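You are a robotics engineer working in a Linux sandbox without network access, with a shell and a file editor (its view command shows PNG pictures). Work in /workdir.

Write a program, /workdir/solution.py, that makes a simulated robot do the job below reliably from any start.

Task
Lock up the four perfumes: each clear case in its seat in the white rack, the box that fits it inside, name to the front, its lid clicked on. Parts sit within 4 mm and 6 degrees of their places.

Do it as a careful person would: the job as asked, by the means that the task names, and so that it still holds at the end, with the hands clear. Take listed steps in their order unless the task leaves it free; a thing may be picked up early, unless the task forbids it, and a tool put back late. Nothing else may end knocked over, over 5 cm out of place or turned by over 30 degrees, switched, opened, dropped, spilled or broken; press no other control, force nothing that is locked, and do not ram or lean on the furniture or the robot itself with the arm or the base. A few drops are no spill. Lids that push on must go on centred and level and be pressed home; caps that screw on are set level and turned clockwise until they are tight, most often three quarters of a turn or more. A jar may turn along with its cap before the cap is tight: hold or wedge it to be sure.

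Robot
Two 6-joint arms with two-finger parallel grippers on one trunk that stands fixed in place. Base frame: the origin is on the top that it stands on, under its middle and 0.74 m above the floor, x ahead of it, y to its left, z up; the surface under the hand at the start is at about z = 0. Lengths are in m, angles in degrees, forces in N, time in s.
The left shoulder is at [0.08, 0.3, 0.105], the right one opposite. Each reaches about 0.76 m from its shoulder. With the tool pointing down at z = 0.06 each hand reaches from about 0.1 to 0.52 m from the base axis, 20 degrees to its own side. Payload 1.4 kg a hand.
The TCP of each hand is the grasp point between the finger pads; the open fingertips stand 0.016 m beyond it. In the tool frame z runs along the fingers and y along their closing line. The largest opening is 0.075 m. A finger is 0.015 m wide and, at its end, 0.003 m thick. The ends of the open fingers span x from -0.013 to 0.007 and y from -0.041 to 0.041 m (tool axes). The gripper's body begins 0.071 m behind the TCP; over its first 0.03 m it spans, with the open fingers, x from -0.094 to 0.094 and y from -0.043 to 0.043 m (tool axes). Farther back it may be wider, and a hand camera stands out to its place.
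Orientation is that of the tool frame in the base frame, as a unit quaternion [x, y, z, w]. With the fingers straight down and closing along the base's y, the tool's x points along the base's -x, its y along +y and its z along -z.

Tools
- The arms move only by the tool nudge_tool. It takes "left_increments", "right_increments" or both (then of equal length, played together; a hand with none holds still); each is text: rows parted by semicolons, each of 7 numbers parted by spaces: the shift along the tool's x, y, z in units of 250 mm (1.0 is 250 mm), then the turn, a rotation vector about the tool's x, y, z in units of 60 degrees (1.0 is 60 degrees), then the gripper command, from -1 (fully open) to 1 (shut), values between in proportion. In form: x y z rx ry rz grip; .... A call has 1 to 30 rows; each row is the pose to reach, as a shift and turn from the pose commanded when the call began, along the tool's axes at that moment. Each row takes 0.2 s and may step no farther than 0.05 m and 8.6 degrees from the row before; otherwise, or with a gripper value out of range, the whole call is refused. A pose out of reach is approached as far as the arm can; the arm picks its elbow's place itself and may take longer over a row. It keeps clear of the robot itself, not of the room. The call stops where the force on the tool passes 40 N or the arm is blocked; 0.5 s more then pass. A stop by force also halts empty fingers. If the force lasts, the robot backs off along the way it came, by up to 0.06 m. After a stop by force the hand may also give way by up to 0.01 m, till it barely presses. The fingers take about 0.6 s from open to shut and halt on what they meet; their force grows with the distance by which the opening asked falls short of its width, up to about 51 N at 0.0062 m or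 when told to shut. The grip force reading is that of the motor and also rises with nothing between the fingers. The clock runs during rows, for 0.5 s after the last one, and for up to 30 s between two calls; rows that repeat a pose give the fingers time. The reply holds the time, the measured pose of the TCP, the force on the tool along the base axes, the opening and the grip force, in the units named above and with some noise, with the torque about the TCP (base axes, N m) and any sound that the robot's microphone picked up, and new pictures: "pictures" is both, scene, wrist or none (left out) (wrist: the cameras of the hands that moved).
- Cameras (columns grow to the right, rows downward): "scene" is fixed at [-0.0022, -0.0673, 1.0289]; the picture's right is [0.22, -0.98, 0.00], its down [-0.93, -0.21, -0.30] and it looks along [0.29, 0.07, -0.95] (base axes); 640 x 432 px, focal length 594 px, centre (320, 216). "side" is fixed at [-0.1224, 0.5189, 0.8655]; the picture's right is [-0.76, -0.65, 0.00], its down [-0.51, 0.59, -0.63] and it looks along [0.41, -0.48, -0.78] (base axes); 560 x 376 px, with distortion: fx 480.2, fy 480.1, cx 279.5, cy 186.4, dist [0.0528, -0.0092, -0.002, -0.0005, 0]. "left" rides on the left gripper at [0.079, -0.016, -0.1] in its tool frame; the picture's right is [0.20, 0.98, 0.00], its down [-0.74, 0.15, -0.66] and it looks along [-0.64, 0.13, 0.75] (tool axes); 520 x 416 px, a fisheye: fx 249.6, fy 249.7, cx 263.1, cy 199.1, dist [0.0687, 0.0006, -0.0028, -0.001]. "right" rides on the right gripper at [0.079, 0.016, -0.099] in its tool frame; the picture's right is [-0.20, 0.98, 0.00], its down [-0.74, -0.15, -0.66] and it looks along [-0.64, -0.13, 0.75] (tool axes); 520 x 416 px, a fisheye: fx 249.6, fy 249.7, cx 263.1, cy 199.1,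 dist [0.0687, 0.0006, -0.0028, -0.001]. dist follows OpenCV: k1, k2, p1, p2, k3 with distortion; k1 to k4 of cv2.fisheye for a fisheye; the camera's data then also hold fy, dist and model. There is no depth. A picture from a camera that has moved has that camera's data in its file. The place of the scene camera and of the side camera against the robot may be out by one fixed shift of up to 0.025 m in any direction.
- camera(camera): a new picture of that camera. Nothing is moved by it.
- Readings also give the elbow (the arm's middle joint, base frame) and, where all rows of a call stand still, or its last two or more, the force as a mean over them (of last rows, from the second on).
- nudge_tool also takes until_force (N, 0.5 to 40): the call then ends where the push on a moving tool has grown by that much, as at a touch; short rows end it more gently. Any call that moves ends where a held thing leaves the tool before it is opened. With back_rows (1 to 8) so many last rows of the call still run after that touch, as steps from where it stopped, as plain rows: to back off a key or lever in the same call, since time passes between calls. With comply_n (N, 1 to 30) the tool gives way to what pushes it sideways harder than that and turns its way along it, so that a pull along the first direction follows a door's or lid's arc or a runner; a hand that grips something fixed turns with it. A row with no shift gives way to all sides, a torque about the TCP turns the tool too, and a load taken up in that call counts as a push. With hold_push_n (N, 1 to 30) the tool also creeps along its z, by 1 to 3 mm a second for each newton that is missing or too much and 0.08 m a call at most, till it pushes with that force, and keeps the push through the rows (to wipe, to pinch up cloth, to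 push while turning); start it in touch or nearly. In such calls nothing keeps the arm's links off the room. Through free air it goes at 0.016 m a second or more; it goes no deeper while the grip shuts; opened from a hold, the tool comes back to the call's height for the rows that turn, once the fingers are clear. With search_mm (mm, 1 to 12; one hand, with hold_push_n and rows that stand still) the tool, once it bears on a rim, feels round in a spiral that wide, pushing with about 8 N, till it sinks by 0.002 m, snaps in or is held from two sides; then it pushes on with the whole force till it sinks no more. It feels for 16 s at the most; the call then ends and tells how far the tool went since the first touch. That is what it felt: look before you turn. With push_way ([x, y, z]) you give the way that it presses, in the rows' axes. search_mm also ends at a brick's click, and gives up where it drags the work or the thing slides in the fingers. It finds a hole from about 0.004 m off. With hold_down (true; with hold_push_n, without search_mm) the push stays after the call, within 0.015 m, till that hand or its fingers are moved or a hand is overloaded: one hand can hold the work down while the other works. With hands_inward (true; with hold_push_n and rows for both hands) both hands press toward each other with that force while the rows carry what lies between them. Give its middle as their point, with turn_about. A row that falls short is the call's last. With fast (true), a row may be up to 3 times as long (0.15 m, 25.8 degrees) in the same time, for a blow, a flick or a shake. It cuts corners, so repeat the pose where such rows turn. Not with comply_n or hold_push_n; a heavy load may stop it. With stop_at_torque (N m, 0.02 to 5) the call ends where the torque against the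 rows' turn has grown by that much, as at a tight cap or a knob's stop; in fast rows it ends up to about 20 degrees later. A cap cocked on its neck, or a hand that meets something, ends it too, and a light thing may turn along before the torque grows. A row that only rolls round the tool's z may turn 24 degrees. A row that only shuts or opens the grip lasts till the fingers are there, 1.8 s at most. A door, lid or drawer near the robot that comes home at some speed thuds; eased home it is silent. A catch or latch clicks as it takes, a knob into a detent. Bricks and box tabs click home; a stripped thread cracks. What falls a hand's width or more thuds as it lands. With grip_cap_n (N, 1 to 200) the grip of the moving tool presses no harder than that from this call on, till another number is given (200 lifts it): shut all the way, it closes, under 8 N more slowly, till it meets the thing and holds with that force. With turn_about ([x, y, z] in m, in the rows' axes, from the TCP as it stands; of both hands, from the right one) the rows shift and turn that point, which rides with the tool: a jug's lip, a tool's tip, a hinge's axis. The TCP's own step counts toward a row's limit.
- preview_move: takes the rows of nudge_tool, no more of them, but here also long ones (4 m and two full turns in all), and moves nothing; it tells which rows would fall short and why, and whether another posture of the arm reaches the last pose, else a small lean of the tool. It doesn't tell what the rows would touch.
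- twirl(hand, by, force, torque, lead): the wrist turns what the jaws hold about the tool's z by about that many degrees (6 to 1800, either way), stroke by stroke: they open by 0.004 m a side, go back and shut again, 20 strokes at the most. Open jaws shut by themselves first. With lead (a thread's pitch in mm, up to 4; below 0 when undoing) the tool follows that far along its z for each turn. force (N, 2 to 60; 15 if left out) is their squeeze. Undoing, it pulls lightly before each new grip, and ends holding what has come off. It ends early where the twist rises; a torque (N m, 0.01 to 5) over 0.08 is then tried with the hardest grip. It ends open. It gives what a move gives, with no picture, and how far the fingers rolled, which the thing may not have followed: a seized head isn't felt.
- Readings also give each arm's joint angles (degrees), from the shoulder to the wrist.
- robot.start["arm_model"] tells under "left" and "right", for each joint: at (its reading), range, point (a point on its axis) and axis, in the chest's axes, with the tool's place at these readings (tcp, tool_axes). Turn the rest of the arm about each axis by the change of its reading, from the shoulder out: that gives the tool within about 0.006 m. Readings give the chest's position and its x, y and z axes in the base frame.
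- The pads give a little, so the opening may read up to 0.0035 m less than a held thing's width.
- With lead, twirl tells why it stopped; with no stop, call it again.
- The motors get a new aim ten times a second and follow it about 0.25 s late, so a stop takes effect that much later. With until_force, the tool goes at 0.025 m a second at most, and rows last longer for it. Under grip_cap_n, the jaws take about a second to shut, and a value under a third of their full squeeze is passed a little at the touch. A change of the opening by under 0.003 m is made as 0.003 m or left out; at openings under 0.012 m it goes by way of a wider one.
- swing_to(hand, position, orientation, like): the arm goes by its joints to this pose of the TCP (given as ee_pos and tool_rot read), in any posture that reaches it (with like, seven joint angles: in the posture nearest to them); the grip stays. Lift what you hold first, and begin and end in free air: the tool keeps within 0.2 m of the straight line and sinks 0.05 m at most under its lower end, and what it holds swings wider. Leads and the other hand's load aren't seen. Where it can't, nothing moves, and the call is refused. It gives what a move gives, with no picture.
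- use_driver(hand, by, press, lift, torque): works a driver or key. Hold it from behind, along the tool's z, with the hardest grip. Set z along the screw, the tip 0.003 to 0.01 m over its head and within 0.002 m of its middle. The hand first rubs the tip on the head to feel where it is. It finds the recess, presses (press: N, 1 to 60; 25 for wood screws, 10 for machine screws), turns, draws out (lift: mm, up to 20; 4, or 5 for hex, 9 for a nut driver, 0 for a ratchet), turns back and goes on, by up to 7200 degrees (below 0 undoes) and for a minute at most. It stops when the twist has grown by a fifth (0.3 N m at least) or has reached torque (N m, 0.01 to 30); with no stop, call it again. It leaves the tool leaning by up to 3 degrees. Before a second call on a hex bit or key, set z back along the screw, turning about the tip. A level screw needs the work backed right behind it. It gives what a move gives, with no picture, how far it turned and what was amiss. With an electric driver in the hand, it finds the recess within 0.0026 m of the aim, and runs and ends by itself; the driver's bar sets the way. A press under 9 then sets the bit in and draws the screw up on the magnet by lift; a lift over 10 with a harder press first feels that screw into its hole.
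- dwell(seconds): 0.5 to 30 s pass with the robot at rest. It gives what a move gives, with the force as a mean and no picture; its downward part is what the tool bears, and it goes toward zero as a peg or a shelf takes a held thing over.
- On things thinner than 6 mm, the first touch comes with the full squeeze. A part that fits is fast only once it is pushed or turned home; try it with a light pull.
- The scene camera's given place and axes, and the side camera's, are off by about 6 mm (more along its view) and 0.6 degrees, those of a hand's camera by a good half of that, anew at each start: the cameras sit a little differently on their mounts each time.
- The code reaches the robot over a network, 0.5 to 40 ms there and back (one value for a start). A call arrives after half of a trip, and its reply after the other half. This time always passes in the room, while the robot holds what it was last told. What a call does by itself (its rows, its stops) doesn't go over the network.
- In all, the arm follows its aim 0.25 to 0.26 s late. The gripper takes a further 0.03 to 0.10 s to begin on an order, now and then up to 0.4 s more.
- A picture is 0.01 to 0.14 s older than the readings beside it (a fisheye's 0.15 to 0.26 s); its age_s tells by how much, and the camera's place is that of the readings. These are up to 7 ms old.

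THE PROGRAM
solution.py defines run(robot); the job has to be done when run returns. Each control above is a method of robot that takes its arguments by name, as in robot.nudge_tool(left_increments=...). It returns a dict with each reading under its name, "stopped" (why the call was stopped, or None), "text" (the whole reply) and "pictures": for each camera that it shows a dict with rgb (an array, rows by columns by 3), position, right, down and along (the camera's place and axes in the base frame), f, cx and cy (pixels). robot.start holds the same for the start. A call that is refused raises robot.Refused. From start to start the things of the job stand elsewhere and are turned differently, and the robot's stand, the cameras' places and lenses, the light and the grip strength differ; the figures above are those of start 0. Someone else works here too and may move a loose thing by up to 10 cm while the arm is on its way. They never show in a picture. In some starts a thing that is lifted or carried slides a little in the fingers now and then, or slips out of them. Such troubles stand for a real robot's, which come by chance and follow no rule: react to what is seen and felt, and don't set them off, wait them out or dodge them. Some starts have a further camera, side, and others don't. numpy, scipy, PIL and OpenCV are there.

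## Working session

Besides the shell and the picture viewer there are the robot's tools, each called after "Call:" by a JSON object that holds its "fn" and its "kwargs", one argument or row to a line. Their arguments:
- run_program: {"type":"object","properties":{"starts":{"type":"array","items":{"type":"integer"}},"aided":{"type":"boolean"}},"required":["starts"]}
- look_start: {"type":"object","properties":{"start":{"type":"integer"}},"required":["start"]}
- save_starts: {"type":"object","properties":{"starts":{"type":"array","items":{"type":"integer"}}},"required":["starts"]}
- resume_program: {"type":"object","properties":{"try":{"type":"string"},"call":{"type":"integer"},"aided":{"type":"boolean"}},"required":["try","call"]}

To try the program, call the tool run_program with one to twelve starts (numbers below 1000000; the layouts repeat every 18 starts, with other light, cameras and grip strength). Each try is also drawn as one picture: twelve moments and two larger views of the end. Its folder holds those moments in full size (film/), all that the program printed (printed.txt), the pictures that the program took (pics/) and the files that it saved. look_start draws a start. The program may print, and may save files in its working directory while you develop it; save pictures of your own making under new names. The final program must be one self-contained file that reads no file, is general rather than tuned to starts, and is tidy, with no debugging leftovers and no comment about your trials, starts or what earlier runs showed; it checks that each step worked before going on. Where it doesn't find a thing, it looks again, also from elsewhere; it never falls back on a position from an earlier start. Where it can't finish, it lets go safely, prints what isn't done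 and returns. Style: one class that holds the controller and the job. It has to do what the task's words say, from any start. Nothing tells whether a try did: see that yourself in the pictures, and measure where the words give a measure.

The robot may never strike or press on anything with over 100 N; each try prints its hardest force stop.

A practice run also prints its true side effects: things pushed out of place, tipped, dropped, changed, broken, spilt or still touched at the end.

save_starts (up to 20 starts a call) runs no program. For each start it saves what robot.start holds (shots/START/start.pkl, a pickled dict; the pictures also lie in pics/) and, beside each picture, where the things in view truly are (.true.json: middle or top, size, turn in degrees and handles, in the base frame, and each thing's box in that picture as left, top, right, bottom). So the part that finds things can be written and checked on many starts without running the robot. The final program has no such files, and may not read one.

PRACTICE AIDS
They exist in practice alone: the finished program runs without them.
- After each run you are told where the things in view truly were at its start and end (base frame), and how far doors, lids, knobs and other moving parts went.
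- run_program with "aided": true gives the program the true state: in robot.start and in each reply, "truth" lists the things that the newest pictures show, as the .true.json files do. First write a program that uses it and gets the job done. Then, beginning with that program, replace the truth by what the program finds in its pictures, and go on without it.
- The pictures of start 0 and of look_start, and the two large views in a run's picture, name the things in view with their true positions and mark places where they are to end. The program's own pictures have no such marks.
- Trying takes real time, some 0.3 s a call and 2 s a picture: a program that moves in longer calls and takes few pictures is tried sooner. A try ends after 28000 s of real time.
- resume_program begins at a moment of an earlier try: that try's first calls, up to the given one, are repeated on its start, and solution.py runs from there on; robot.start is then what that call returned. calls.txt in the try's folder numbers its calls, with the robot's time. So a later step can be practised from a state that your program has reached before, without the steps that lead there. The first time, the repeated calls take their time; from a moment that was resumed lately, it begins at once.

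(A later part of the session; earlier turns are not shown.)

```bash
cd /workdir; cat src/p3.py
```

```text
    # ------------------------------------------------------------------ planning

    @staticmethod
    def hand_points(opening):
        """Points on the hand with the radius to keep round each, in tool axes."""
        points = [(0.079, 0, -0.1, 0.024), (0.04, 0, -0.125, 0.012), (0, 0, -0.125, 0.012),
                  (-0.044, 0, -0.125, 0.036), (-0.044, 0, -0.165, 0.04)]
        for s in (-1, 1):
            for z, back, thick in ((0.016, -0.007, 0.003), (0, -0.014, 0.007), (-0.016, -0.024, 0.012),
                                   (-0.033, -0.035, 0.017), (-0.052, -0.048, 0.023), (-0.071, -0.09, 0.023)):
                points += [(x, s * (opening / 2 + y), z, 0) for x in (0.007, back) for y in (0, thick)]
            points += [(x, s * 0.032, -0.085, 0.014) for x in (-0.082, -0.056, -0.03, -0.005)]
        points += [(x, 0, -0.085, 0.014) for x in (-0.082, -0.044, -0.005)]
        return np.array(points)

    def arm_points(self, hand, q):
        """Points along the arm's links with their radii."""
        frames = chain(hand, q + self.mean[hand, 'zero'])
        local = ((1, [(0, 0, 0.09), (0, 0, 0.18), (0, 0, 0.264)], 0.05),
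                 (2, [(0.07, 0, 0.06), (0.13, 0, 0.06), (0.19, 0, 0.06), (0.245, 0, 0.06)], 0.042),
                 (3, [(0.074, 0, 0), (0.074, 0, 0.04)], 0.042))
        points = np.concatenate([apply(self.mean[hand, 'base'] @ frames[k], np.array(p)) for k, p, _ in local], -2)
        return points, np.concatenate([np.full(len(p), radius) for _, p, radius in local])

    def arm_blocks(self, hand, q, berth=0):
        """Blocks (pose, size) that cover an arm and a berth round it."""
        points, radii = self.arm_points(hand, q)
        blocks = [(shift(*(p - [0, 0, r])), (2 * r,) * 3) for p, r in zip(points, radii + berth)]
        return blocks + [(self.hand_pose(hand, q) @ shift(0.005, 0, -0.2 - berth), np.add((0.2, 0.13, 0.22), [2 * berth, 2 * berth, berth]))]

    def obstacles(self, hand, ignore=(), other_arm=PARK):
        """Blocks (pose, size) that the hand must not touch."""
        blocks = [(shift(0, 0, -1), (4, 4, 1))] + [(shift(x, y, 0), size) for x, y, size in STAND]
        blocks += self.arm_blocks(OTHER[hand], other_arm)
        rack = self.pose('rack')[:3, 3] if self.things['rack'].found else np.array([0.33, 0.09, 0])
        blocks.append((shift(0.4, rack[1] - 1.02, 0), (2, 1, 1)))
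        blocks.append((shift(1.19, 0, 0), (1, 3, 1)))
        blocks.append((shift(0.4, self.clutter + 0.5, 0), (2, 1, 0.11)))
        blocks.append((shift(0.96, self.clutter + 0.5, 0), (1, 1, 0.28)))
        for t in self.things.values():
            if t.found and t.name not in ignore and t.parent != hand:
                if t.kind == 'leaflet':
                    board = self.pose(t.name) @ shift(0, -t.size[1] / 2, 0) @ turn(0, -30 * DEG) @ shift(0, 0.05, 0)
                    blocks.append((board, (t.size[0], 0.1, 0.3)))
                else:
                    blocks.append((self.pose(t.name), t.size))
        return blocks

    def clearance(self, hand, poses, opening, blocks, held=None):
        """For each tool pose, the least gap between the arm and the blocks.

        held gives the points of a thing in the hand, in tool axes.
        """
        local = self.hand_points(opening)
        if held is not None:
            local = np.vstack([local, np.pad(held, ((0, 0), (0, 1)))])
        links, link_radii = self.arm_points(hand, self.hand_joints(hand, poses))
        gap = np.full(poses.shape[:-2], 0.05)
        for points, radii in ((apply(poses, local[:, :3]), local[:, 3]), (links[..., 2:, :], link_radii[2:])):
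            flat = points.reshape(-1, 3)
            middle, reach = (flat.max(0) + flat.min(0)) / 2, np.linalg.norm(np.ptp(flat, axis=0)) / 2
            for T, size in blocks:
                if box_distance(middle, T, size) < reach + 0.1:
                    gap = np.minimum(gap, (box_distance(points, T, size) - radii).min(-1))
        return gap

    def held_points(self, hand):
        name = self.arms[hand].held
        return None if name is None else apply(self.mean[name], box_points(self.things[name].size, (4, 3, 5)))

    @staticmethod
    def strain(q, spare=0):
        """A cost for postures near the joints' limits; infinite where no room is left to spare."""
        room = np.minimum(q - LOW, HIGH - q) / DEG - [2, 2, 2, 3.5, 12, 3.5]
        cost = (np.clip(1 - room / [10, 10, 25, 6, 30, 8], 0, None) ** 2).sum(-1) * 2
        return np.where((room < spare * np.array([2, 2, 8, 2.5, 4, 5])).any(-1), np.inf, cost + 0.05 * ((q - PARK)[..., 4:] ** 2).sum(-1))

    def grasps(self, thing):
        """All ways to hold a thing, as the tool's poses in its frame. The first is the present one, if it is held."""
        sink, axes, rows = {'case': 0.008, 'box': 0.004, 'lid': 0.005}[thing.kind], np.eye(3), []
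        for closing in np.flatnonzero(thing.size < 0.0725):
            for out in (sign * axes[face] for face in range(3) if face != closing for sign in (1, -1)):
                point = [0, 0, thing.size[2] / 2] + out * (thing.size / 2 - sink)
                for y in (axes[closing], -axes[closing]):
                    square = frame(np.c_[np.cross(y, -out), y, -out], point)
                    rows += [(square @ turn(1, -tilt), tilt) for tilt in np.arange(-50, 61, 5) * DEG]
        pose, tilt = (np.array(column) for column in zip(*rows))
        body = self.hand_points(OPEN)
        body = body[body[:, 3] > 0]
        free = (box_distance(apply(pose, body[:, :3]), np.eye(4), thing.size) - body[:, 3]).min(-1) > 0.008
        pose, tilt = pose[free], tilt[free]
        top = (pose @ turn(1, tilt))[:, 2, 2] < -0.9
        if thing.parent in SIDE:
            now = inv(self.mean[thing.name])
            nearest = np.linalg.norm((pose - now)[:, :3] * [1, 1, 1, 50], axis=(1, 2)).argmin()
            pose, tilt, top = np.vstack([now[None], pose]), np.r_[tilt[nearest], tilt], np.r_[top[nearest], top]
        width = thing.size[np.abs(pose[:, :3, 1]).argmax(1)]
        cost = 3 * (width > 0.066) + 2 * (width > 0.07) + 0.3 * (width > 0.05) + 0.2 * ((tilt - 15 * DEG) / (25 * DEG)) ** 2
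        cost += min(thing.setbacks, 4) / 2 * self.random.random(len(cost))
        return SimpleNamespace(pose=pose, tilt=tilt, top=top, width=width, cost=cost)

    @staticmethod
    def stations(poses, rise):
        """For tool poses at a thing: these, the poses drawn back from it, and those lifted with it."""
        return np.stack([poses, poses @ shift(0, 0, -0.045), shift(0, 0, rise) @ poses])

    def reach_cost(self, hand, poses, rise, spare):
        strain = self.strain(self.hand_joints(hand, self.stations(poses, rise)), spare).max(0)
        return np.where(poses[..., 2, 2] > -0.3, np.inf, strain)

    def station_cost(self, hand, poses, widths, rise, blocks, spare):
        """The cost of taking or leaving a thing with each of these tool poses.

        With spare, there has to be room for the errors of the steps that come before.
        """
        cost = self.reach_cost(hand, poses, rise, spare)
        for width in set(widths):
            k = np.flatnonzero(np.isfinite(cost) & (widths == width))
            if len(k):
                stations = self.stations(poses[k], rise)
                gap = self.clearance(hand, stations, min(width + 0.012, OPEN), blocks).min(0)
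                body = self.clearance(hand, stations, 0.02, blocks[1:]).min(0)
                cost[k] += np.where(gap < 0.002 + 0.003 * spare, np.inf, 3 * np.clip(1 - gap / 0.012, 0, 1) ** 2
                                    + 2 * np.clip(1 - body / 0.02, 0, 1) ** 2)
        return cost

    def goal(self, thing):
        """What a thing goes into or onto, its pose there, and how far it travels once it has entered."""
        case, box = (self.things[f'{SETS[thing.index]} {kind}'] for kind in ('case', 'box'))
        if thing.kind == 'case':
            return 'rack', shift(SEATS[thing.index], 0, SEAT_FLOOR), RACK_SIZE[2] - SEAT_FLOOR
        if thing.kind == 'box':
            backward = self.pose(case.name)[:3, 0] @ self.pose('rack')[:3, 0] < 0
            return case.name, shift(0, 0, CASE_FLOOR) @ turn(2, backward * np.pi), case.size[2] - CASE_FLOOR
        foot = case.size[2] - LID_OVERLAP
        return case.name, shift(0, 0, foot), CASE_FLOOR + box.size[2] - foot

    def goal_options(self, hand, thing, grasps):
        """For each grasp, the cost of putting the thing in its place, and the half turn to do it with."""
        parent, pose, depth = self.goal(thing)
        blocks = self.obstacles(hand, [thing.name, parent, f'{SETS[thing.index]} box'][:1 + list(SIZES).index(thing.kind)])
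        foot = inv(grasps.pose)[:, 0, 3] + 0.02 * np.cos(grasps.tilt)
        sight = 1.5 * np.clip((foot - 0.07) / 0.015, 0, None) ** 2 + 0.5 * ((grasps.tilt - 20 * DEG) / (20 * DEG)) ** 2
        sight += (thing.kind == 'lid') * np.clip((grasps.tilt - 30 * DEG) / (6 * DEG), 0, None)
        costs = np.full((2, len(sight)), np.inf)
        present = (np.arange(len(sight)) == 0) & (thing.parent in SIDE)
        for half in (0,) if thing.kind == 'box' else (0, 1):
            tools = self.pose(parent) @ pose @ turn(2, half * np.pi) @ grasps.pose
            for k, spare in ((grasps.top & ~present, 0.5), (grasps.top & present & (not thing.bad_grip), 0)):
                costs[half, k] = self.station_cost(hand, tools[k], grasps.width[k], depth + 0.02, blocks, spare)
        return costs.min(0) + sight, costs.argmin(0)

    def pick_options(self, hand, thing, grasps):
        """For each grasp, the cost of picking the thing up where it is, and the tool's pose for that."""
        leans = np.array([0, 6, -6, 12, -12, 18, -18]) * DEG
        poses = self.pose(thing.name) @ grasps.pose @ turn(1, grasps.tilt) @ turn(0, leans)[:, None] @ turn(1, -grasps.tilt)
        costs = np.full(poses.shape[:2], np.inf)
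        if thing.parent in SIDE:
            costs[0, 0] = 0 if thing.parent == hand else np.inf
        else:
            blocks = self.obstacles(hand, [thing.name])
            for k, lean in enumerate(leans):
                left = (costs.min(0) > 2) & (grasps.width + 0.1 * abs(lean) < OPEN)
                costs[k, left] = abs(lean) / (4 * DEG) + self.station_cost(hand, poses[k, left], grasps.width[left], 0.03, blocks, 0)
        return costs.min(0) + grasps.cost, poses[costs.argmin(0), np.arange(costs.shape[1])]

    def stands(self, thing, grasps):
        """Random poses in which the thing can be set down on the table.

        Returns them with the cost of a stop there, and what it costs each hand at least to reach them with each grasp.
        """
        x, y = np.meshgrid(np.arange(0.12, 0.52, 0.01), np.arange(-0.4, 0.44, 0.01))
        spots = np.c_[x.ravel(), y.ravel(), np.full(x.size, 0.01)]
        blocks = [b for b in self.obstacles('left', [thing.name])[1:] if b[0][2, 3] < 0.08]
        room = np.min([box_distance(spots, T, size) for T, size in blocks], 0)
        hand_points, upright = self.hand_points(OPEN), not thing.fallen
        poses, stops, costs = [], [], []
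        for number, rest in enumerate(rests(thing)[:1 if upright else 6]):
            gap = room - np.hypot(*(np.abs(rest[:2, :3]) @ thing.size)) / 2
            k = self.random.choice(np.flatnonzero(gap >= min(0.015, gap.max())), 150 if number else 700)
            pose = shift(spots[k, 0], spots[k, 1], 0) @ turn(2, self.random.uniform(-np.pi, np.pi, len(k))) @ rest
            if thing.stand is not None and np.allclose(thing.stand[2], rest[2], atol=0.002):
                pose[0], gap[k[0]] = thing.stand, 0.06
            tools = rest @ grasps.pose
            low = (apply(tools, hand_points[:, :3])[..., 2] - hand_points[:, 3]).min(1)
            usable = (tools[:, 2, 2] < -0.3) & (low > 0.002)
            cost = np.full((len(k), len(SIDE), len(tools)), np.inf)
            for h, hand in enumerate(SIDE):
                cost[:, h, usable] = self.reach_cost(hand, pose[:, None] @ grasps.pose[usable], 0.03, 1)
            poses.append(pose)
            stops.append(REGRIP + np.clip(1 - gap[k] / 0.06, 0, 1))
            costs.append(cost.reshape(len(k), -1))
        return np.concatenate(poses), np.concatenate(stops), np.concatenate(costs)

    def plan(self, thing):
        """The next step for a thing on its cheapest way to the goal, with stops on the table to be gripped anew."""
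        grasps = self.grasps(thing)
        count, hands = len(grasps.pose), list(SIDE)
        pick, tools = map(np.concatenate, zip(*(self.pick_options(hand, thing, grasps) for hand in hands)))
        goal, halves = map(np.concatenate, zip(*(self.goal_options(hand, thing, grasps) for hand in hands)))

        def step(way, stand=None):
            return SimpleNamespace(hand=hands[way // count], width=grasps.width[way % count], tool=tools[way],
                                   half=halves[way], stand=stand)

        if (pick + goal).min() < REGRIP + 1:
            return step((pick + goal).argmin())
        held = thing.parent in SIDE
        grasps.pose[0] = grasps.pose[0] @ shift(0, 0, -0.006 * held)  # the fingertips may brush the table at a stop
        stands, stop, reach = self.stands(thing, grasps)
        blocks, unchecked = [self.obstacles(hand, [thing.name]) for hand in hands], np.ones(len(stands), bool)
        extra = np.tile(grasps.cost, len(hands))
        extra[::count] += np.inf if held else 0
        for doubt in np.linspace(0, 2.5, 120) ** 2:
            ahead = goal
            for _ in range(5 if thing.fallen else 2):
                onward = (reach + (extra + ahead)).min(1) + stop + doubt * unchecked
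                ahead = np.minimum(goal, (reach + onward[:, None]).min(0))
            first = way = (pick + ahead).argmin()
            if not np.isfinite(pick[way] + ahead[way]):
                break
            path = []
            while goal[way] > ahead[way] and len(path) < 5:
                path.append((reach[:, way] + onward).argmin())
                way = (reach[path[-1]] + extra + ahead).argmin()
            if not unchecked[path].any():
                return step(first, stands[path[0]] if path else None)
            for k in {k for k in path if unchecked[k]}:
                reach[k] = np.concatenate([self.station_cost(hand, stands[k] @ grasps.pose, grasps.width, 0.03, b, 1)
                                           for hand, b in zip(hands, blocks)])
                unchecked[k] = False
        if np.isfinite(pick + goal).any():
            return step((pick + goal).argmin())
        way = hands.index(thing.parent) * count if held else 0
        for k in np.argsort(reach[:, way] + stop)[:100 * held]:
            tool = stands[k] @ grasps.pose[:1]
            if np.isfinite(self.station_cost(thing.parent, tool, grasps.width[:1], 0.03, blocks[way // count], 0)[0]):
                return step(way, stands[k])
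        raise Trouble('it is out of reach')

    def viewpoint(self, point, wish):
        """A free hand and its readings for a good view of a point; wish gives the cost of directions from there.

        The other arm is taken to be parked, unless it holds something; then it is left room to lower that.
        """
        options = []
        for hand, arm in self.arms.items():
            if arm.held is None:
                other = self.arms[OTHER[hand]]
                blocks = self.obstacles(hand, (), other.q if other.held else PARK)
                if other.held:
                    berth = 0.03 + 0.003 * self.things[other.held].setbacks
                    blocks += self.arm_blocks(OTHER[hand], other.q + np.array([0, 7, 2, 0, 0, 0]) * DEG, berth)
                azimuth, roll, slant, far = self.random.uniform([0, 0, 0.2, 0], [6.3, 6.3, 1.15, 1], (6000, 4)).T
                distance = 0.2 + 0.3 * far ** 2
                cameras = shift(*point) @ turn(2, azimuth) @ turn(0, np.pi - slant) @ turn(2, roll) @ shift(0, 0, -distance)
                tools = cameras @ turn(0, -18 * DEG) @ inv(arm.camera)
                q = self.hand_joints(hand, tools)
                cost = self.strain(q) + wish(unit(cameras[:, :3, 3] - point)) + 0.2 * np.abs(q - arm.q).max(1) + 5 * distance
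                k = np.flatnonzero(np.isfinite(cost) & (tools[:, 2, 3] > 0.16) & (cameras[:, 2, 3] > 0.17))
                k = k[np.argsort(cost[k])[:400]]
                if len(k):
                    k = k[self.clearance(hand, tools[k], OPEN, blocks) > 0.025][:40]
                for j in k:
                    near = point + 0.25 * (cameras[j, :3, 3] - point)
                    options.append((cost[j] + 2 * ~self.unhidden(cameras[j, :3, 3], near[None], None)[0], hand, q[j]))
        if not options:
            raise Trouble('no place to look from')
        return min(options, key=lambda o: o[0])[1:]

    def route(self, hand, end):
        """A free path in the joints from where the arm is to the readings end."""
        arm = self.arms[hand]
        start, blocks, held = arm.q, self.obstacles(hand, (), self.arms[OTHER[hand]].q), self.held_points(hand)
        ends = self.hand_pose(hand, np.array([start, end]))
        end_gaps = self.clearance(hand, ends, arm.opening, blocks, held)

        def lack(path):
            q = np.vstack([np.linspace(a, b, int(np.abs(b - a).max() / 0.05) + 2) for a, b in zip(path, path[1:])])
            poses = self.hand_pose(hand, q)
            away = np.linalg.norm(poses[:, None, :3, 3] - ends[:, :3, 3], axis=-1)
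            wanted = np.minimum((end_gaps - 0.002 + 0.2 * away).min(1), 0.02)
            return (wanted - self.clearance(hand, poses, arm.opening, blocks, held)).max()

        paths = [np.array([start, end])]
        for a, b in ((0.12, 0.12), (0.3, 0.12), (0.12, 0.3), (0.3, 0.3), (0.5, 0.5), (0.8, 0.8)):
            paths.append(np.array([start, raised(start, a), raised(end, b), end]))
        for _ in range(60):
            vias = [raised(q, self.random.uniform(0.05, 0.8)) + self.random.normal(0, 0.12, 6) for q in (start, end)]
            paths.append(np.array([start, *np.clip(vias, LOW + 0.07, HIGH - 0.07), end]))
        lacks = []
        for path in paths:
            lacks.append(lack(path))
            if lacks[-1] <= 0:
                return path
        if min(lacks) > 0.008:
            raise Trouble('no free path')
        return paths[np.argmin(lacks)]
```

```bash
cd /workdir; cat src/p4.py
```

```text
    # ------------------------------------------------------------------ moving

    def send(self, hand, aims, passed=(), **options):
        """Plays aims for the joints, a row for each, with more rows where a step is too long.

        passed lists the readings at which joints turn back on the way.
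        """
        arm, rows = self.arms[hand], []
        aims = np.clip(aims, LOW, HIGH)
        for a, b in zip([arm.aim, *aims], aims):
            step = to_twist(inv(chain(hand, a)[-1]) @ chain(hand, b)[-1])
            count = int(max(np.linalg.norm(step[:3]) / 0.04, np.linalg.norm(step[3:]) / (7 * DEG))) + 1
            rows += list(np.linspace(a, b, count + 1)[1:])
        for part in (np.array(rows[k:k + 30]) for k in range(0, len(rows), 30)):
            steps = inv(chain(hand, arm.aim)[-1]) @ chain(hand, part)[-1]
            text = ';'.join(' '.join(f'{v:.6f}' for v in (*(to_twist(T) / spread(0.25, 60)), arm.grip)) for T in steps)
            self.reply = self.robot.nudge_tool(**{hand + '_increments': text}, **options)
            self.snapped |= any(sound in str(self.reply.get('heard')) for sound in ('snap', 'click'))
            stopped, reached = self.reply['stopped'], self.readings(hand)
            short = stopped or 'out of reach' in self.reply['text']
            arm.aim, arm.adrift = (reached, True) if short else (part[-1], arm.adrift)
            slipped = arm.held and self.reply[hand + '_grip_width'] < arm.opening - 0.008
            if stopped or slipped:
                break
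        self.arm_moved(hand, [reached] if stopped else [*passed, reached])
        if slipped:
            thing, arm.held = self.things[arm.held], None
            self.attach(thing.name, None)
            thing.found, thing.fallen = False, True
            raise Trouble('it slipped out of the fingers')
        if stopped or 'meet the other arm' in self.reply['text']:
            raise Trouble(stopped or 'the other arm is in the way')

    def follow(self, hand, path, pace=0.1, halt=True):
        """Moves along a path of readings. Each joint's aim leads by what its friction holds back."""
        arm, aims = self.arms[hand], []
        lead = arm.aim - arm.q
        for a, b in zip([arm.q, *path], path):
            lead = np.where(np.abs(b - a) > 0.05 * DEG, np.sign(b - a) * BAND, lead)
            shares = np.linspace(0, 1, int(np.abs(b - a).max() / pace) + 2 + halt)[1:, None]
            aims += list(a + (b - a) * ((1 - np.cos(np.pi * shares)) / 2 if halt else shares) + lead)
        self.send(hand, aims + aims[-1:] * 2 + [path[-1]], path[:-1])

    def travel(self, hand, end):
        """Goes to the readings end on a free path."""
        arm = self.arms[hand]
        if np.abs(end - arm.q).max() > 1.5 * DEG:
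            self.follow(hand, self.route(hand, end)[1:])
        if arm.adrift:
            self.attempt(self.anchor, hand)

    def anchor(self, hand):
        """Sets the aim outright, as it is only known roughly after a move that ended short."""
        arm = self.arms[hand]
        tool = chain(hand, arm.aim)[-1]
        self.reply = self.robot.swing_to(hand=hand, position=tool[:3, 3].tolist(), like=np.insert(arm.aim / DEG, 2, 0).tolist(),
                                         orientation=Rotation.from_matrix(tool[:3, :3]).as_quat().tolist())
        self.arm_moved(hand, [self.readings(hand)])
        arm.adrift = False

    def glide(self, hand, *poses, step=0.01):
        """Moves the tool in straight lines through these poses."""
        way = [self.pose(hand)]
        for pose in poses:
            start = way[-1]
            twist = to_twist(inv(start) @ pose)
            count = int(max(np.linalg.norm(twist[:3]), 0.2 * np.linalg.norm(twist[3:])) / step) + 1
            way += [start @ from_twist(twist * share) for share in np.linspace(0, 1, count + 1)[1:]]
        sides = np.sign(np.diff(self.hand_joints(hand, np.array(way)), axis=0))
        self.follow(hand, np.clip(self.hand_joints(hand, np.array(way[1:]), sides), LOW, HIGH), halt=False)

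    def set_opening(self, hand, opening, **options):
        """Sets the fingers and returns how far apart they are."""
        arm = self.arms[hand]
        arm.grip = 1 - 2 * opening / OPEN
        self.send(hand, [arm.aim] * 3, **options)
        arm.opening = self.reply[hand + '_grip_width']
        return arm.opening

    def creep(self, hand, end, way):
        """Sets some joints finely: they draw back, then come slowly in the given way (1, -1, or 0 to stay)."""
        arm = self.arms[hand]
        end, row = np.where(way != 0, end, arm.aim), ((way > 0).astype(int), np.arange(6))
        last, back = end + way * arm.lead[row], 1.5 * DEG * way
        self.send(hand, [end - back - way * BAND] * 3 + list(np.linspace(last - back, last, 7)[1:]) + [last] * 2 + [end],
                  [np.where(way != 0, end, arm.q) - back])
        arm.lead[row] -= 0.4 * way * np.clip(arm.q - end, -0.5 * DEG, 0.5 * DEG)

    def landing(self, hand, carried, target, q=None):
        """How an upright frame that the hand carries would meet its target if the shoulder alone lowered it.

        Returns its error there, how each joint changes that error, and the readings there.
        """
        q = np.array(self.arms[hand].q if q is None else q)
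        for _ in range(3):
            error = to_twist(inv(target) @ self.hand_pose(hand, q) @ carried)
            J = adjoint(inv(self.mean[hand, 'mount'] @ carried)) @ jacobian(hand, q + self.mean[hand, 'zero'])
            q[1] -= error[2] / J[2, 1]
        return error, J, q

    def lower(self, hand, carried, target, pace=0.006):
        """Brings a carried frame to its target's height with the shoulder alone. Returns how far above it then is."""
        self.follow(hand, [self.landing(hand, carried, target)[2]], pace, halt=False)
        return (inv(target) @ self.pose(hand) @ carried)[2, 3]

    def settle(self, hand, carried, target, gap, levers, tolerance):
        """Trims the joints till a carried frame hangs over its target. Returns how far off it was at first.

        The levers tell how much each of its six errors counts.
        """
        arm, levers = self.arms[hand], np.array(levers)
        subsets = (np.arange(1, 64)[:, None] >> np.arange(6) & 1).astype(bool)
        misses = []
        for tries in range(8):
            error, J, down = self.landing(hand, carried, target)
            height = (arm.q - down)[1] * J[2, 1]
            misses.append(np.hypot(np.linalg.norm(error * levers), max(0, gap - height - 0.004)))
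            if misses[-1] < tolerance * (1 + tries / 10):
                break
            residual = np.r_[error * levers, 0.06 * (height - gap)]
            A = np.vstack([(J - np.outer(J[:, 1], J[2]) / J[2, 1]) * levers[:, None], 0.06 * J[2]])
            options = []
            for moving in subsets:
                B = A * moving
                step = -np.linalg.solve(B.T @ B + 0.004 ** 2 * np.eye(6), B.T @ residual)
                cost = np.sum((residual + B @ step) ** 2) + np.sum((B * SCATTER) ** 2) + 1e-9 * moving.sum()
                options.append((cost + max(0, gap - 0.003 - height - J[2] @ step), moving, step))
            _, moving, step = min(options, key=lambda o: o[0])
            way = np.where(np.abs(J[2]) > 0.1, -np.sign(J[2]), np.where(arm.side < 0, -1, 1)) * moving
            self.creep(hand, arm.q + step + self.mean[hand, 'play'] * (way - arm.side), way)
        return misses[0]

    def push(self, hand, point, force):
        """Presses on a point of the table's frame with this force, by loading each joint with its share."""
        arm, tool = self.arms[hand], self.pose(hand)
        start, q = arm.aim, arm.q
        wrench = np.r_[force @ tool[:3, :3], np.cross(point - tool[:3, 3], force) @ tool[:3, :3]]
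        load = jacobian(hand, q + self.mean[hand, 'zero']).T @ wrench / STIFFNESS
        last = q + load + np.clip(load / 2, -BAND, BAND)
        self.send(hand, list(np.linspace(start, last, 9)[1:]) + [last] * 2)
        self.send(hand, list(np.linspace(last, arm.q, 4)[1:]))
```

```bash
cd /workdir; cat src/p5.py
```

```text
    # ------------------------------------------------------------------ looking

    def look(self, hand, thing):
        """Takes a picture and tells whether the thing shows near where it is expected.

        Other things that are plainly gone from their places on the table count as lost.
        """
        self.loosen(thing.name, self.slack(thing) / 10)
        picture = self.picture(hand)
        for name, fit in self.track(picture, [thing.name]).items():
            other = self.things[name]
            if other.parent is None and other.setbacks < 2 and fit is not None and fit.count >= 50 and fit.quality < 0.3:
                other.found = False
        return thing.name in picture.used

    def lost(self):
        return [t for t in self.things.values() if not t.found and t.setbacks < PATIENCE]

    def watch(self, hand, thing):
        """Looks at a thing before working with it, and breaks off if something is amiss."""
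        if not self.look(hand, thing):
            thing.found, thing.bad_grip = (True, True) if thing.parent in SIDE else (False, False)
            raise Trouble('it is not where it should be')
        if self.lost():
            raise Trouble(f'the {self.lost()[0].name} has been moved')

    def face(self, point, wish):
        """Turns a camera on a point, from a direction that costs little by wish. Returns its hand."""
        for hand, arm in self.arms.items():
            if arm.held:
                self.travel(hand, PARK)
        hand, q = self.viewpoint(point, wish)
        self.travel(OTHER[hand], PARK)
        self.travel(hand, q)
        return hand

    def bearing(self, hand, point):
        """The direction from a point to the hand's camera."""
        return unit((self.pose(hand) @ self.arms[hand].camera)[:3, 3] - point)

    def assist(self, thing):
        """Brings the free hand's camera to where it looks at the held thing across the other camera's view."""
        point = self.pose(thing.name)[:3, 3] - [0, 0, 0.025]
        own = unit(self.bearing(thing.parent, point)[:2])
        self.travel(*self.viewpoint(point, lambda way: 3 * np.abs(way[:, :2] @ own) + 4 * way[:, 2]))

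    def survey(self, jitter):
        """Looks over the table with both hands."""
        pictures = []
        for hand in SIDE:
            self.follow(hand, [joints_for(hand, shift(-0.01, 0, 0.06) @ self.pose(hand) @ turn(1, -10 * DEG)), PARK])
        for hand in SIDE:
            taken = []
            for q in SURVEY + self.random.uniform(-jitter, jitter, SURVEY.shape) * [1, 0, 0, 1, 1, 2]:
                self.follow(hand, [q])
                taken.append(self.picture(hand))
            self.follow(hand, [PARK])
            pictures += [taken[k] for k in (4, 2, 3, 5, 1, 0)]
        self.read_survey(pictures)

    def search(self, thing):
        """Looks for a lost thing from more and more places, round where it was last."""
        thing.setbacks += 1
        for hand, arm in self.arms.items():
            self.travel(hand, raised(arm.q, 0.5))
            if arm.held is None and arm.opening < OPEN - 0.005:
                self.set_opening(hand, OPEN)
        x, y = np.clip(self.pose(thing.name)[:2, 3], (0.15, -0.45), (0.55, 0.45))
        pictures, directions = [], [np.zeros(3)]
        for radius in (0.15, 0.22, 0.3, 0.45):
            area = (max(x - radius, 0.03), min(x + radius, 0.7), max(y - radius, -0.62), min(y + radius, 0.62))
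            for angle in self.random.uniform(0, 6.3) + np.arange(3) * 120 * DEG:
                point = np.array([x, y, 0.02]) + (radius - 0.15) * np.array([np.cos(angle), np.sin(angle), 0])
                point = np.clip(point, (0.15, -0.45, 0), (0.55, 0.45, 1))
                hand = self.face(point, lambda way: sameness(way, directions))
                pictures.append(self.picture(hand))
                directions.append(self.bearing(hand, point))
                self.track(pictures[-1])
            if self.find_lost(thing, pictures, area):
                break
        else:
            thing.setbacks += 3
            raise Trouble(f'the {thing.name} is not to be found')
        if thing.kind in SIZES:
            self.inspect(thing)
            self.clutter = max(self.clutter, self.pose(thing.name)[1, 3] + 0.06)
            thing.done = thing.kind != 'lid' and self.in_place(thing)
            if thing.done:
                self.attach(thing.name, self.goal(thing)[0])

    def inspect(self, thing):
        """Looks at the marked faces of a thing till it is sure which way round it is."""
        directions = [np.zeros(3)]
        while self.orient(thing) < 1 and len(directions) < 5:
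            pose = self.pose(thing.name) @ shift(0, 0, thing.size[2] / 2)
            normal = pose[:3, 1 if thing.kind == 'box' else 2]
            hand = self.face(pose[:3, 3], lambda way: sameness(way, directions) - 5 * np.abs(way @ normal))
            self.track(self.picture(hand), [thing.name])
            directions.append(self.bearing(hand, pose[:3, 3]))

    def in_place(self, thing):
        """Whether a thing has gone all the way in; the walls round it then hold it to its place."""
        parent, pose, _ = self.goal(thing)
        top = shift(0, 0, thing.size[2])
        errors = [to_twist(inv(self.pose(parent) @ pose @ turn(2, half * np.pi) @ top) @ self.pose(thing.name) @ top)
                  for half in ((0,) if thing.kind == 'box' else (0, 1))]
        return (np.abs(errors) < spread([0.01, 0.01, 0.005], [7, 7, 15])).all(1).any()

    def recheck(self, thing):
        """Looks from several sides at a thing that should be in its place. If it isn't, it is loose or lost."""
        top, directions, seen = (self.pose(thing.name) @ [0, 0, thing.size[2], 1])[:3], [np.zeros(3)], False
        thing.setbacks += 0.5
        while not seen and len(directions) < 4:
            hand = self.face(top, lambda way: sameness(way, directions))
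            thing.found = True
            thing.found = seen = self.look(hand, thing)
            directions.append(self.bearing(hand, top))
        thing.done = seen and self.in_place(thing)
        if not thing.done:
            self.attach(thing.name, None)

    # ------------------------------------------------------------------ the job

    def pick(self, thing, step):
        """Grips a thing and lifts it. Tells whether it did; a thing that stands otherwise needs a new plan."""
        hand, arm, expected = step.hand, self.arms[step.hand], self.pose(thing.name)
        blocks, stations = self.obstacles(hand, [thing.name]), self.stations(step.tool, 0)
        openings = np.minimum(step.width + np.array([0.03, 0.024, 0.018, 0.012]), OPEN)
        self.set_opening(hand, next((o for o in openings if self.clearance(hand, stations, o, blocks).min() > 0.006), openings[-1]))
        self.travel(hand, self.hand_joints(hand, stations[1]))
        self.watch(hand, thing)
        self.orient(thing)
        if np.linalg.norm(to_twist(inv(expected) @ self.pose(thing.name)) / spread(0.012, 10)) > 1:
            return False
        hold, opening = inv(expected) @ step.tool @ shift(0, -arm.centre, 0), arm.opening
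        if opening - step.width < 0.01:
            self.straddle(hand, thing, hold)
        else:
            self.glide(hand, self.pose(thing.name) @ hold @ shift(0, 0, -0.035), self.pose(thing.name) @ hold, step=0.007)
        if not -0.0035 < self.set_opening(hand, 0, grip_cap_n=GRIP[thing.kind]) - step.width < 0.006:
            thing.found = False
            self.set_opening(hand, opening)
            self.glide(hand, self.pose(hand) @ shift(0, 0, -0.045))
            raise Trouble('the grip missed')
        self.take(hand, thing)
        self.glide(hand, shift(0, 0, 0.03) @ self.pose(hand))
        arm.opening = self.reply[hand + '_grip_width']
        closing = np.abs(self.mean[thing.name] @ thing.sides)[:, 1, :3].argmax(1)
        misfit = np.abs(thing.size[closing] - SQUASH - arm.opening)
        thing.marks -= 20 * (misfit > misfit.min())
        thing.bad_grip = misfit.min() > 0.002
        self.orient(thing)
        if self.look(hand, thing):
            arm.centre += 0.6 * ((self.mean[thing.name] @ [0, 0, thing.size[2] / 2, 1])[1] - arm.centre)
        return True

    def straddle(self, hand, thing, hold):
        """Lowers the open fingers round a thing that barely fits between them, to the pose hold in its frame."""
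        grip = self.pose(thing.name) @ hold
        level = inv(grip) @ shift(*grip[:3, 3]) @ turn(2, np.arctan2(-grip[0, 1], grip[1, 1]))

        def target(height):
            return self.pose(thing.name) @ hold @ level @ shift(0, 0, height)

        self.glide(hand, shift(0, 0, 0.032) @ grip)
        for trim in range(3):
            self.watch(hand, thing)
            if self.settle(hand, level, target(0.018), 0.012, (0.2, 1, 0, 0.02, 0.005, 0.02), 0.0004) < 0.0006 and trim:
                break
        if self.lower(hand, level, target(0.009)) > 0.006 or self.lower(hand, level, target(0)) > 0.006:
            self.lower(hand, level, target(0.035), pace=0.015)
            raise Trouble('the fingers do not pass')

    def take(self, hand, thing):
        """Notes that the fingers have shut on a thing, which squares and centres it between them."""
        self.attach(thing.name, hand)
        self.arms[hand].held = thing.name
        pose = self.mean[thing.name]
        axis = pose[:3, np.abs(pose[1, :3]).argmax()]
        pose = from_twist(np.r_[0, 0, 0, np.cross(axis, [0, np.sign(axis[1]), 0])]) @ pose
        self.mean[thing.name] = shift(0, self.arms[hand].centre - (pose @ [0, 0, thing.size[2] / 2, 1])[1], 0) @ pose
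        self.loosen(thing.name, adjoint(inv(pose)) * spread([0.001, 0.002, 0.001], [1, 0.7, 1]))

    def release(self, hand, thing, parent, pose):
        """Lets go of a thing that will then have this pose in its parent's frame, and draws back."""
        arm = self.arms[hand]
        arm.held = None
        self.reset(thing.name, parent, pose, np.zeros(6))
        self.loosen(thing.name, self.slack(thing))
        self.set_opening(hand, min(arm.opening + 0.013, OPEN))
        self.glide(hand, self.pose(hand) @ shift(0, 0, -0.045))

    def put_down(self, hand, thing, stand):
        """Sets the held thing down on the table."""
        self.travel(hand, self.hand_joints(hand, shift(0, 0, 0.03) @ stand @ inv(self.mean[thing.name])))
        self.look(hand, thing)
        if self.lost():
            raise Trouble(f'the {self.lost()[0].name} has been moved')
        tool = stand @ inv(self.mean[thing.name])
        self.glide(hand, shift(0, 0, 0.01) @ tool, shift(0, 0, -0.003) @ tool, step=0.005)
        thing.fallen = stand[2, 2] < 0.9
        self.release(hand, thing, None, stand)

    def insert(self, hand, thing, half):
        """Puts the held thing in its place and checks that it is there."""
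        arm, (parent, pose, depth) = self.arms[hand], self.goal(thing)
        pose = pose @ turn(2, half * np.pi)
        entry = LID_OVERLAP if thing.kind == 'lid' else depth
        gap, tolerance, levers = depth - entry + 0.01, TOLERANCE[thing.kind], (1, 1, 0, 0.015, 0.015, thing.size[0] / 2)

        def target(height):
            return self.pose(parent) @ shift(0, 0, height) @ pose

        def tool(height):
            return target(height) @ inv(self.mean[thing.name])

        def height():
            return (inv(target(0)) @ self.pose(thing.name))[2, 3]

        def hover(rise):
            return self.landing(hand, self.mean[thing.name], target(entry + gap + rise), self.hand_joints(hand, tool(entry)))[2]

        def press(force):
            self.push(hand, self.pose(thing.name)[:3, 3], np.array([0, 0, -force]))

        def enter(hop, helped):
            """Lines the thing up, a hop aside, and lowers it. Tells whether it went in."""
            aside = shift(*(hop @ unit(self.mean[thing.name][:2, :2])), 0)
            for trim in range(3):
                self.watch(hand, thing)
                if helped:
                    self.look(OTHER[hand], thing)
                if trim == 0:
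                    self.follow(hand, [hover(0)], pace=0.02)
                if self.settle(hand, self.mean[thing.name], target(entry) @ aside, gap, levers, tolerance) < 2 * tolerance and trim:
                    break
            self.lower(hand, self.mean[thing.name], target(entry - 0.009))
            if height() > entry - 0.0035:
                press(8)
                self.look(OTHER[hand] if helped else hand, thing)
            if height() < entry - 0.0035:
                return True
            self.lower(hand, self.mean[thing.name], target(entry + gap + 0.005), pace=0.015)
            self.loosen(parent, self.slack(self.things[parent]) / 3)
            return False

        def seat():
            """Takes the thing that has entered all the way home. A box is let go where the fingers reach the rim."""
            if thing.kind == 'lid':
                for force in (8, 16, 24, 31):
                    press(force)
                    if self.snapped:
                        return
                raise Trouble('it does not click')
            fingers = apply(inv(self.mean[thing.name]), self.hand_points(arm.opening)[:, :3])
            rest = max(depth + 0.002 - fingers[:, 2].min(), -0.001)
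            self.glide(hand, tool(rest), step=0.008 if thing.kind == 'box' else 0.003)
            if height() > rest + 0.004:
                press(8)
            if height() > rest + 0.005:
                raise Trouble('it sticks')

        self.snapped = False
        self.travel(hand, hover(0.012))
        try:
            helped = False
            for tries, hop in enumerate(HOPS):
                if not helped and (tries or thing.kind == 'lid'):
                    self.loosen(parent, self.slack(self.things[parent]) / 2)
                    helped = self.attempt(self.assist, thing)
                if enter(np.array(hop), helped):
                    break
            else:
                thing.bad_grip, self.things[parent].found = True, False
                raise Trouble('it does not go in')
            self.attempt(self.travel, OTHER[hand], PARK)
            seat()
        except Trouble:
            if arm.held is None or not (thing.kind == 'lid' and self.snapped):
                if arm.held and height() < depth + 0.008:
                    self.glide(hand, tool(depth + 0.02), step=0.005)
                raise
        thing.done = thing.kind == 'lid'
        self.release(hand, thing, parent, pose)
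        if thing.kind == 'box':
            self.loosen(parent, self.slack(self.things[parent]))
        if not thing.done:
            thing.found = thing.done = self.look(hand, thing) and self.in_place(thing)

    def handle(self, thing):
        """Brings a thing to its place, or to where it can be gripped better."""
        if self.lost():
            return (self.recheck if self.lost()[0].parent else self.search)(self.lost()[0])
        thing.setbacks += 0.5
        if thing.parent not in SIDE:
            self.inspect(thing)
            step = self.plan(thing)
            thing.stand = step.stand
            self.travel(OTHER[step.hand], PARK)
            if not self.pick(thing, step):
                return
        thing.bad_grip |= thing.setbacks > PATIENCE or not self.due(thing)
        step = self.plan(thing)
        self.travel(OTHER[step.hand], PARK)
        if step.stand is None:
            self.insert(step.hand, thing, step.half)
        else:
            self.put_down(step.hand, thing, step.stand)

    def due(self, thing):
        """Whether the parts of its set that come before a thing are in their places."""
        kinds = list(SIZES)
        return all(self.things[f'{SETS[thing.index]} {kind}'].done for kind in kinds[:kinds.index(thing.kind)])

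    def next_thing(self):
        """The thing to work on: one in a hand, else cases, then boxes, then lids. What gives trouble waits."""
        names = [f'{name} case' for name in SETS[::-1]] + [f'{name} {kind}' for kind in ('box', 'lid') for name in SETS]
        things = [self.things[name] for name in names]
        for thing in things:
            if thing.parent in SIDE:
                return thing if thing.setbacks < PATIENCE + 5 else None
        ready = [t for t in things if not t.done and t.setbacks < PATIENCE and self.due(t)]
        return min(ready, key=lambda t: t.setbacks // 4, default=None)

    def attempt(self, step, *arguments):
        """Runs a step and tells whether it went without trouble."""
        try:
            step(*arguments)
            return True
        except (Trouble, self.robot.Refused, np.linalg.LinAlgError) as trouble:
            print(f"{getattr(arguments[0], 'name', step.__name__)}: {trouble}")
            return False

    def run(self):
        if any(self.attempt(self.survey, jitter * DEG) for jitter in (0, 6, 10)):
            while thing := self.next_thing():
                if not self.attempt(self.handle, thing):
                    thing.setbacks += 0.5
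        for hand in SIDE:
            self.attempt(self.travel, hand, PARK)
        for thing in self.things.values():
            if thing.kind in SIZES and not thing.done:
                print(f'Not done: the {thing.name} is not in its place.')


def run(robot):
    PerfumeLocker(robot).run()
```

```bash
cd /workdir; cat te.py; cat src/rec.py src/dev.py src/dev2.py; cat ed.py build.py
```

```text
# evaluation over recorded aided runs: te.py tag kinds
from ts import *
import ts,glob,multiprocessing as mp
def rel(P,p,n,TR):
    t=P.things[n]; par,pose,depth=P.goal(t)
    if n not in TR or par not in TR: return None
    a,b=TR[n],TR[par]; R=turn(2,-b['yaw']*DEG)[:3,:3]
    if par!='rack' and R[1,0]<0: R=turn(2,np.pi)[:3,:3]@R
    v=R@(np.array(a['centre'])-b['centre'])+[0,0,(P.things[par].size[2]-t.size[2])/2]-pose[:3,3]
    if np.abs(v[:2]).max()>.03: return None
    Q=P.pose(par); Q=Q@turn(2,np.pi) if Q[1,0]>0 else Q
    e=(inv(Q)@P.pose(n)@shift(0,0,t.size[2]/2))[:3,3]-[0,0,t.size[2]/2]-pose[:3,3]
    return (e-v)*1000
def job(d):
    run,st=int(d[5:8]),int(d.split('start')[1]); rows=[]; S=states(run,st); rnd=np.random.default_rng(st)
    for k in S:
        n=list(S[k][2])[0]; kind=n.split()[-1]
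        if kind not in KINDS: continue
        try: P,p,slack=at(run,st,k)
        except Exception as e: continue
        t=P.things[n]
        if not t.found or np.abs(np.delete(P.reply[p.hand+'_joint angles'],2)*DEG-p.q).max()>.01: continue
        ctx=0 if t.parent is None else 1 if t.parent in SIDE else 2
        if ctx==1: P.loosen(n,P.slack(t)*.5)
        fits=P.track(p,slack); f=fits[n]; e=rel(P,p,n,p.truth); neg=np.nan
        if f is None: continue
        if n in p.used:
            a=rnd.uniform(0,6.3); off=shift(.022*np.cos(a),.022*np.sin(a),0) if ctx!=1 else shift(.012*np.cos(a),0,-.012*abs(np.sin(a)))
            g=P.fit(p,t,f.pose@off,np.diag(spread([.002,.002,.001],[.5,.5,2])**2))
            if g and g.count>25 and np.linalg.norm(to_twist(inv(g.pose)@f.pose)[:3])>.006: neg=g.quality
        rows.append([run,st,k,list(SIZES).index(kind),ctx,f.quality,f.count,n in p.used,neg,*(e if e is not None else [np.nan]*3)])
    ts._C.clear(); return np.array(rows).reshape(-1,12)
KINDS=sys.argv[2].split(',')
if __name__=='__main__':
    with mp.Pool(2) as pool: R=np.vstack(pool.map(job,sorted(glob.glob('runs/01[678]_start*')),1))
    np.save('v/te_%s.npy'%sys.argv[1],R); np.set_printoptions(precision=2)
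    for ki,kind in enumerate(SIZES):
        for ctx,cn in enumerate(['table','held','seated']):
            r=R[(R[:,3]==ki)&(R[:,4]==ctx)]
            if len(r):
                e=r[np.isfinite(r[:,9]),9:]; ng=r[np.isfinite(r[:,8]),8]; eh=np.hypot(e[:,0],e[:,1])
                print('%-4s %-6s n%3d q5/20/50'%(kind,cn,len(r)),np.percentile(r[:,5],[5,20,50]),'unused',int((r[:,7]==0).sum()),'neg50/90/max',np.percentile(ng,[50,90,100]) if len(ng) else '','err50/90/max',np.percentile(eh,[50,90,100]) if len(e) else '')

import pickle as _pk, time as _tm, zlib as _zl
class Rec:
    """dev only: logs every call and reply"""
    def __init__(s, robot):
        s.r=robot; s.start=robot.start; s.Refused=robot.Refused; s.f=open('log.pkl','wb'); s.n=0; s.pics=0
        s.put('start',{},robot.start)
    def put(s,name,kw,rep):
        _pk.dump((name,kw,rep),s.f); s.f.flush()
    def __getattr__(s,name):
        fn=getattr(s.r,name)
        def call(**kw):
            s.n+=1; s.pics+=name=='camera'
            try: rep=fn(**kw)
            except s.Refused as e:
                s.put(name,kw,{'refused':str(e)}); raise
            s.put(name,kw,rep); s.last=rep; return rep
        return call

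def tname(t):
    k=t['name']
    if k=='perfume rack': return 'rack'
    if k=='perfume rack leaflet': return 'leaflet'
    if k=='perfume box':
        return 'box?'
    if k.endswith('security case'): return k.split()[0]+' case'
    if k.endswith('case lid'): return k.split()[0]+' lid'
def tmap(L):
    out={}
    for t in L:
        n=tname(t)
        if n=='box?': n=SETS[int(np.argmin([np.abs(np.sort(s)-np.sort(t['size'])).sum() for s in SIZES['box']]))]+' box'
        if n: out[n]=t
    return out
def tpose(t): return shift(t['centre'][0],t['centre'][1],t['foot_top_z'][0])@turn(2,t['yaw']*DEG)

import os as _os
np.set_printoptions(precision=1,suppress=True,linewidth=200)
TRUTH={}; MM=spread(.001,1)
def _wrap(name,before=None,after=None):
    fn=getattr(PerfumeLocker,name,None)
    if fn is None: return
    def w(s,*a,**k):
        if before: before(s,*a,**k)
        r=fn(s,*a,**k)
        if after: after(s,r,*a,**k)
        return r
    setattr(PerfumeLocker,name,w)
def _sn(n): return n[:2]+n.split()[-1][0] if ' ' in n else n[:4]
_OUT=[]
def _say(s,*a): print('[%d %.0fs]'%(s.robot.n,s.reply['t']),*a,file=_OUT[0],flush=True)
def _state(s): return {k:v for k,v in s.__dict__.items() if k not in('robot','survey') and k[0]!='_'}
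def _ck(s,*a,**k): _pk.dump((s.robot.pics,_state(s),TRUTH),open('ck_%d.pkl'%s.robot.n,'wb'))
_wrap('handle',before=_ck)
def _pl(s,o,t):
    g=inv(s.mean[t.name]) if t.parent in SIDE else inv(s.pose(t.name))@o.tool
    if t.parent not in SIDE or (o.stand is None)!=(t.stand is None) or o.stand is not None and not np.allclose(o.stand,t.stand):
        _say(s,'PLAN' if t.parent not in SIDE else ' REPLAN',t.name,o.hand,'w%d t%d half%d'%(o.width*1000,round(np.arctan2(-g[2,0],-g[2,2])/DEG),o.half),'at',s.pose(t.name)[:3,3]*1000,'up%.1f'%s.pose(t.name)[2,2],'' if o.stand is None else 'stand %s up%.0f'%(o.stand[:2,3]*1000,o.stand[2,2]))
_wrap('plan',after=_pl)
_wrap('search',before=lambda s,t:_say(s,'SEARCH',t.name,s.pose(t.name)[:3,3]*1000),after=lambda s,r,t:_say(s,' FOUND',t.name,(s.pose(t.name)@[0,0,t.size[2]/2,1])[:3]*1000,'up%.1f'%s.pose(t.name)[2,2],'done',t.done,'TRUE',TRUTH.get(t.name,{}).get('centre'),TRUTH.get(t.name,{}).get('tilt')))
_wrap('lower',after=lambda s,r,h,*a,**k:s.arms[h].held or _say(s,' lower short %.1f'%(r*1000),'F',np.array(s.reply[h+'_force'])))
_wrap('recheck',after=lambda s,r,t:_say(s,' RECHECK',t.name,t.found,t.done))
_wrap('face',after=lambda s,h,*a:_say(s,' view',s.robot.pics+1,h,(s.pose(h)@s.arms[h].camera)[:3,3]*1000))
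_wrap('survey',after=lambda s,r,j:_say(s,'SURVEY missing',[t.name for t in s.lost()],'marks',[round(s.orient(t),1) for t in s.things.values() if t.kind=='box']))
def _tb(s,p,slack=()):
    s._before={n:s.relative(p.hand,n)[0] for n,t in s.things.items() if t.found}
    TRUTH.update(tmap(s.robot.last.get('truth',[])))
    if slack and 'inner' not in p.cues:
        d=_state(s); d['things']={n:SimpleNamespace(**{k:v for k,v in t.__dict__.items() if k!='outline'}) for n,t in s.things.items()}; d.pop('reply')
        with open('states.pkl','ab') as f: _pk.dump((s.robot.pics,s.robot.n,d,slack),f)
def _true(s,n):
    t=s.things[n]; par,pose,depth=s.goal(t); TRUTH.update(tmap(s.robot.last.get('truth',[])))
    if n not in TRUTH or par not in TRUTH: return ''
    a,b=TRUTH[n],TRUTH[par]; R=turn(2,-b['yaw']*DEG)[:3,:3]
    if par!='rack' and R[1,0]<0: R=turn(2,np.pi)[:3,:3]@R
    v=R@(np.array(a['centre'])-b['centre'])+[0,0,(s.things[par].size[2]-t.size[2])/2]-pose[:3,3]
    if np.abs(v[:2]).max()>.03: return ''
    P=s.pose(par); P=P@turn(2,np.pi) if P[1,0]>0 else P
    e=(inv(P@pose)@s.pose(n)@shift(0,0,t.size[2]/2))[:3,3]-[0,0,t.size[2]/2]
    return ' EST%s TRUE%s y%d t%d/%d'%(e*1000,v*1000,(a['yaw']-b['yaw']+90)%180-90,a['tilt'],b['tilt'])
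def _ta(s,fits,p,slack=()):
    if not slack: return
    out=' '.join('%s%s:%d/%d'%('*' if n in slack else '',_sn(n),f.quality*100,f.count)+('' if n in p.used else '!') for n,f in fits.items() if f is not None and (n in slack or n=='rack' or f.quality<.4 and f.count>40 or any(s.things[m].index==s.things[n].index and s.things[n].kind=='case' for m in slack)))
    for n in slack:
        out+=' d%s'%(to_twist(inv(s._before[n])@s.relative(p.hand,n)[0])/MM)
        if s.things[n].kind in SIZES: out+=_true(s,n)
    _say(s,' pic',s.robot.pics,p.hand[0],out)
_wrap('track',_tb,_ta)
_wrap('set_opening',after=lambda s,r,h,o,**k:o==0 and _say(s,' grip %.1f f%.1f centre %.1f'%(r*1000,s.reply[h+'_finger_force'],s.arms[h].centre*1000)))
def _sb(s,h,c,target,*a): s._e0=s.landing(h,c,target)[0]/MM; s._n0=s.robot.n
def _sa(s,r,h,c,target,*a):
    e,J,q=s.landing(h,c,target); _say(s,' settle',s._e0[:2],'->',(e/MM)[[0,1,3,4,5]],'n',s.robot.n-s._n0,'h %.1f'%((s.arms[h].q-q)[1]*J[2,1]*1000))
_wrap('settle',_sb,_sa)
def _rel(s,h):
    n=s.arms[h].held
    if not n: return ''
    par,pose,depth=s.goal(s.things[n]); T=inv(s.pose(par)@pose)@s.pose(n)
    if T[0,0]<0: T=turn(2,np.pi)@T
    return to_twist(T)/MM
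def _fa(s,r,h,path,pace=.1,halt=True):
    if not halt and s.arms[h].held and abs(_rel(s,h)[:2]).max()<30: _say(s,' moved F',np.array(s.reply[h+'_force']),'rel',_rel(s,h))
_wrap('follow',after=_fa)
_wrap('push',after=lambda s,r,h,pt,f:_say(s,' push',f,'rel',_rel(s,h),'clicked',s.snapped))
def _sda(s,r,h,*a,**k):
    extra=[l for l in s.reply['text'].split('\n') if not l.startswith(('t:','left_','right_','chest','left joints','right joints','stops so','head pan'))]
    if extra: _say(s,' NOTE',extra)
_wrap('send',after=_sda)
def _att(s,step,*a):
    try: step(*a); return True
    except (Trouble,s.robot.Refused,np.linalg.LinAlgError) as e:
        _say(s,'TROUBLE',getattr(a[0],'name',''),repr(e)[:150]); print('T',s.robot.n,getattr(a[0],'name',''),str(e)[:50]); return False
PerfumeLocker.attempt=_att
def run(robot):
    _OUT.append(open('dbg.txt','w')); t0=_tm.time(); rec=Rec(robot); P=PerfumeLocker(rec); TRUTH.update(tmap(robot.start.get('truth',[])))
    try:
        if robot.start.get('t',1)>0:
            path=open('/workdir/resume.txt').read().strip(); rec.pics,d,T=_pk.load(open(path,'rb')); rec.n=int(path.split('_')[-1][:-4]); TRUTH.update(T)
            for n,t in d['things'].items(): t.outline=P.things[n].outline
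            P.__dict__.update(d); P.survey=lambda j:None
        P.run()
    finally: print('calls',rec.n,'pics',rec.pics,'sim %.0f real %.0f cpu %.0f'%(P.reply['t'],_tm.time()-t0,_tm.process_time()))
def sub(f,pairs):
    p=open(f'/workdir/src/{f}.py').read()
    for a,b in pairs:
        assert p.count(a)==1,(f,a,p.count(a))
        p=p.replace(a,b)
    open(f'/workdir/src/{f}.py','w').write(p)
def cut(f,a,b,new):
    p=open(f'/workdir/src/{f}.py').read(); i=p.index(a); j=p.index(b,i) if b else len(p)
    open(f'/workdir/src/{f}.py','w').write(p[:i]+new+p[j:])
import sys
parts=sys.argv[1].split(','); out=sys.argv[2] if len(sys.argv)>2 else '/workdir/solution.py'
open(out,'w').write(''.join(open(f'/workdir/src/{p}.py').read() for p in parts))
```

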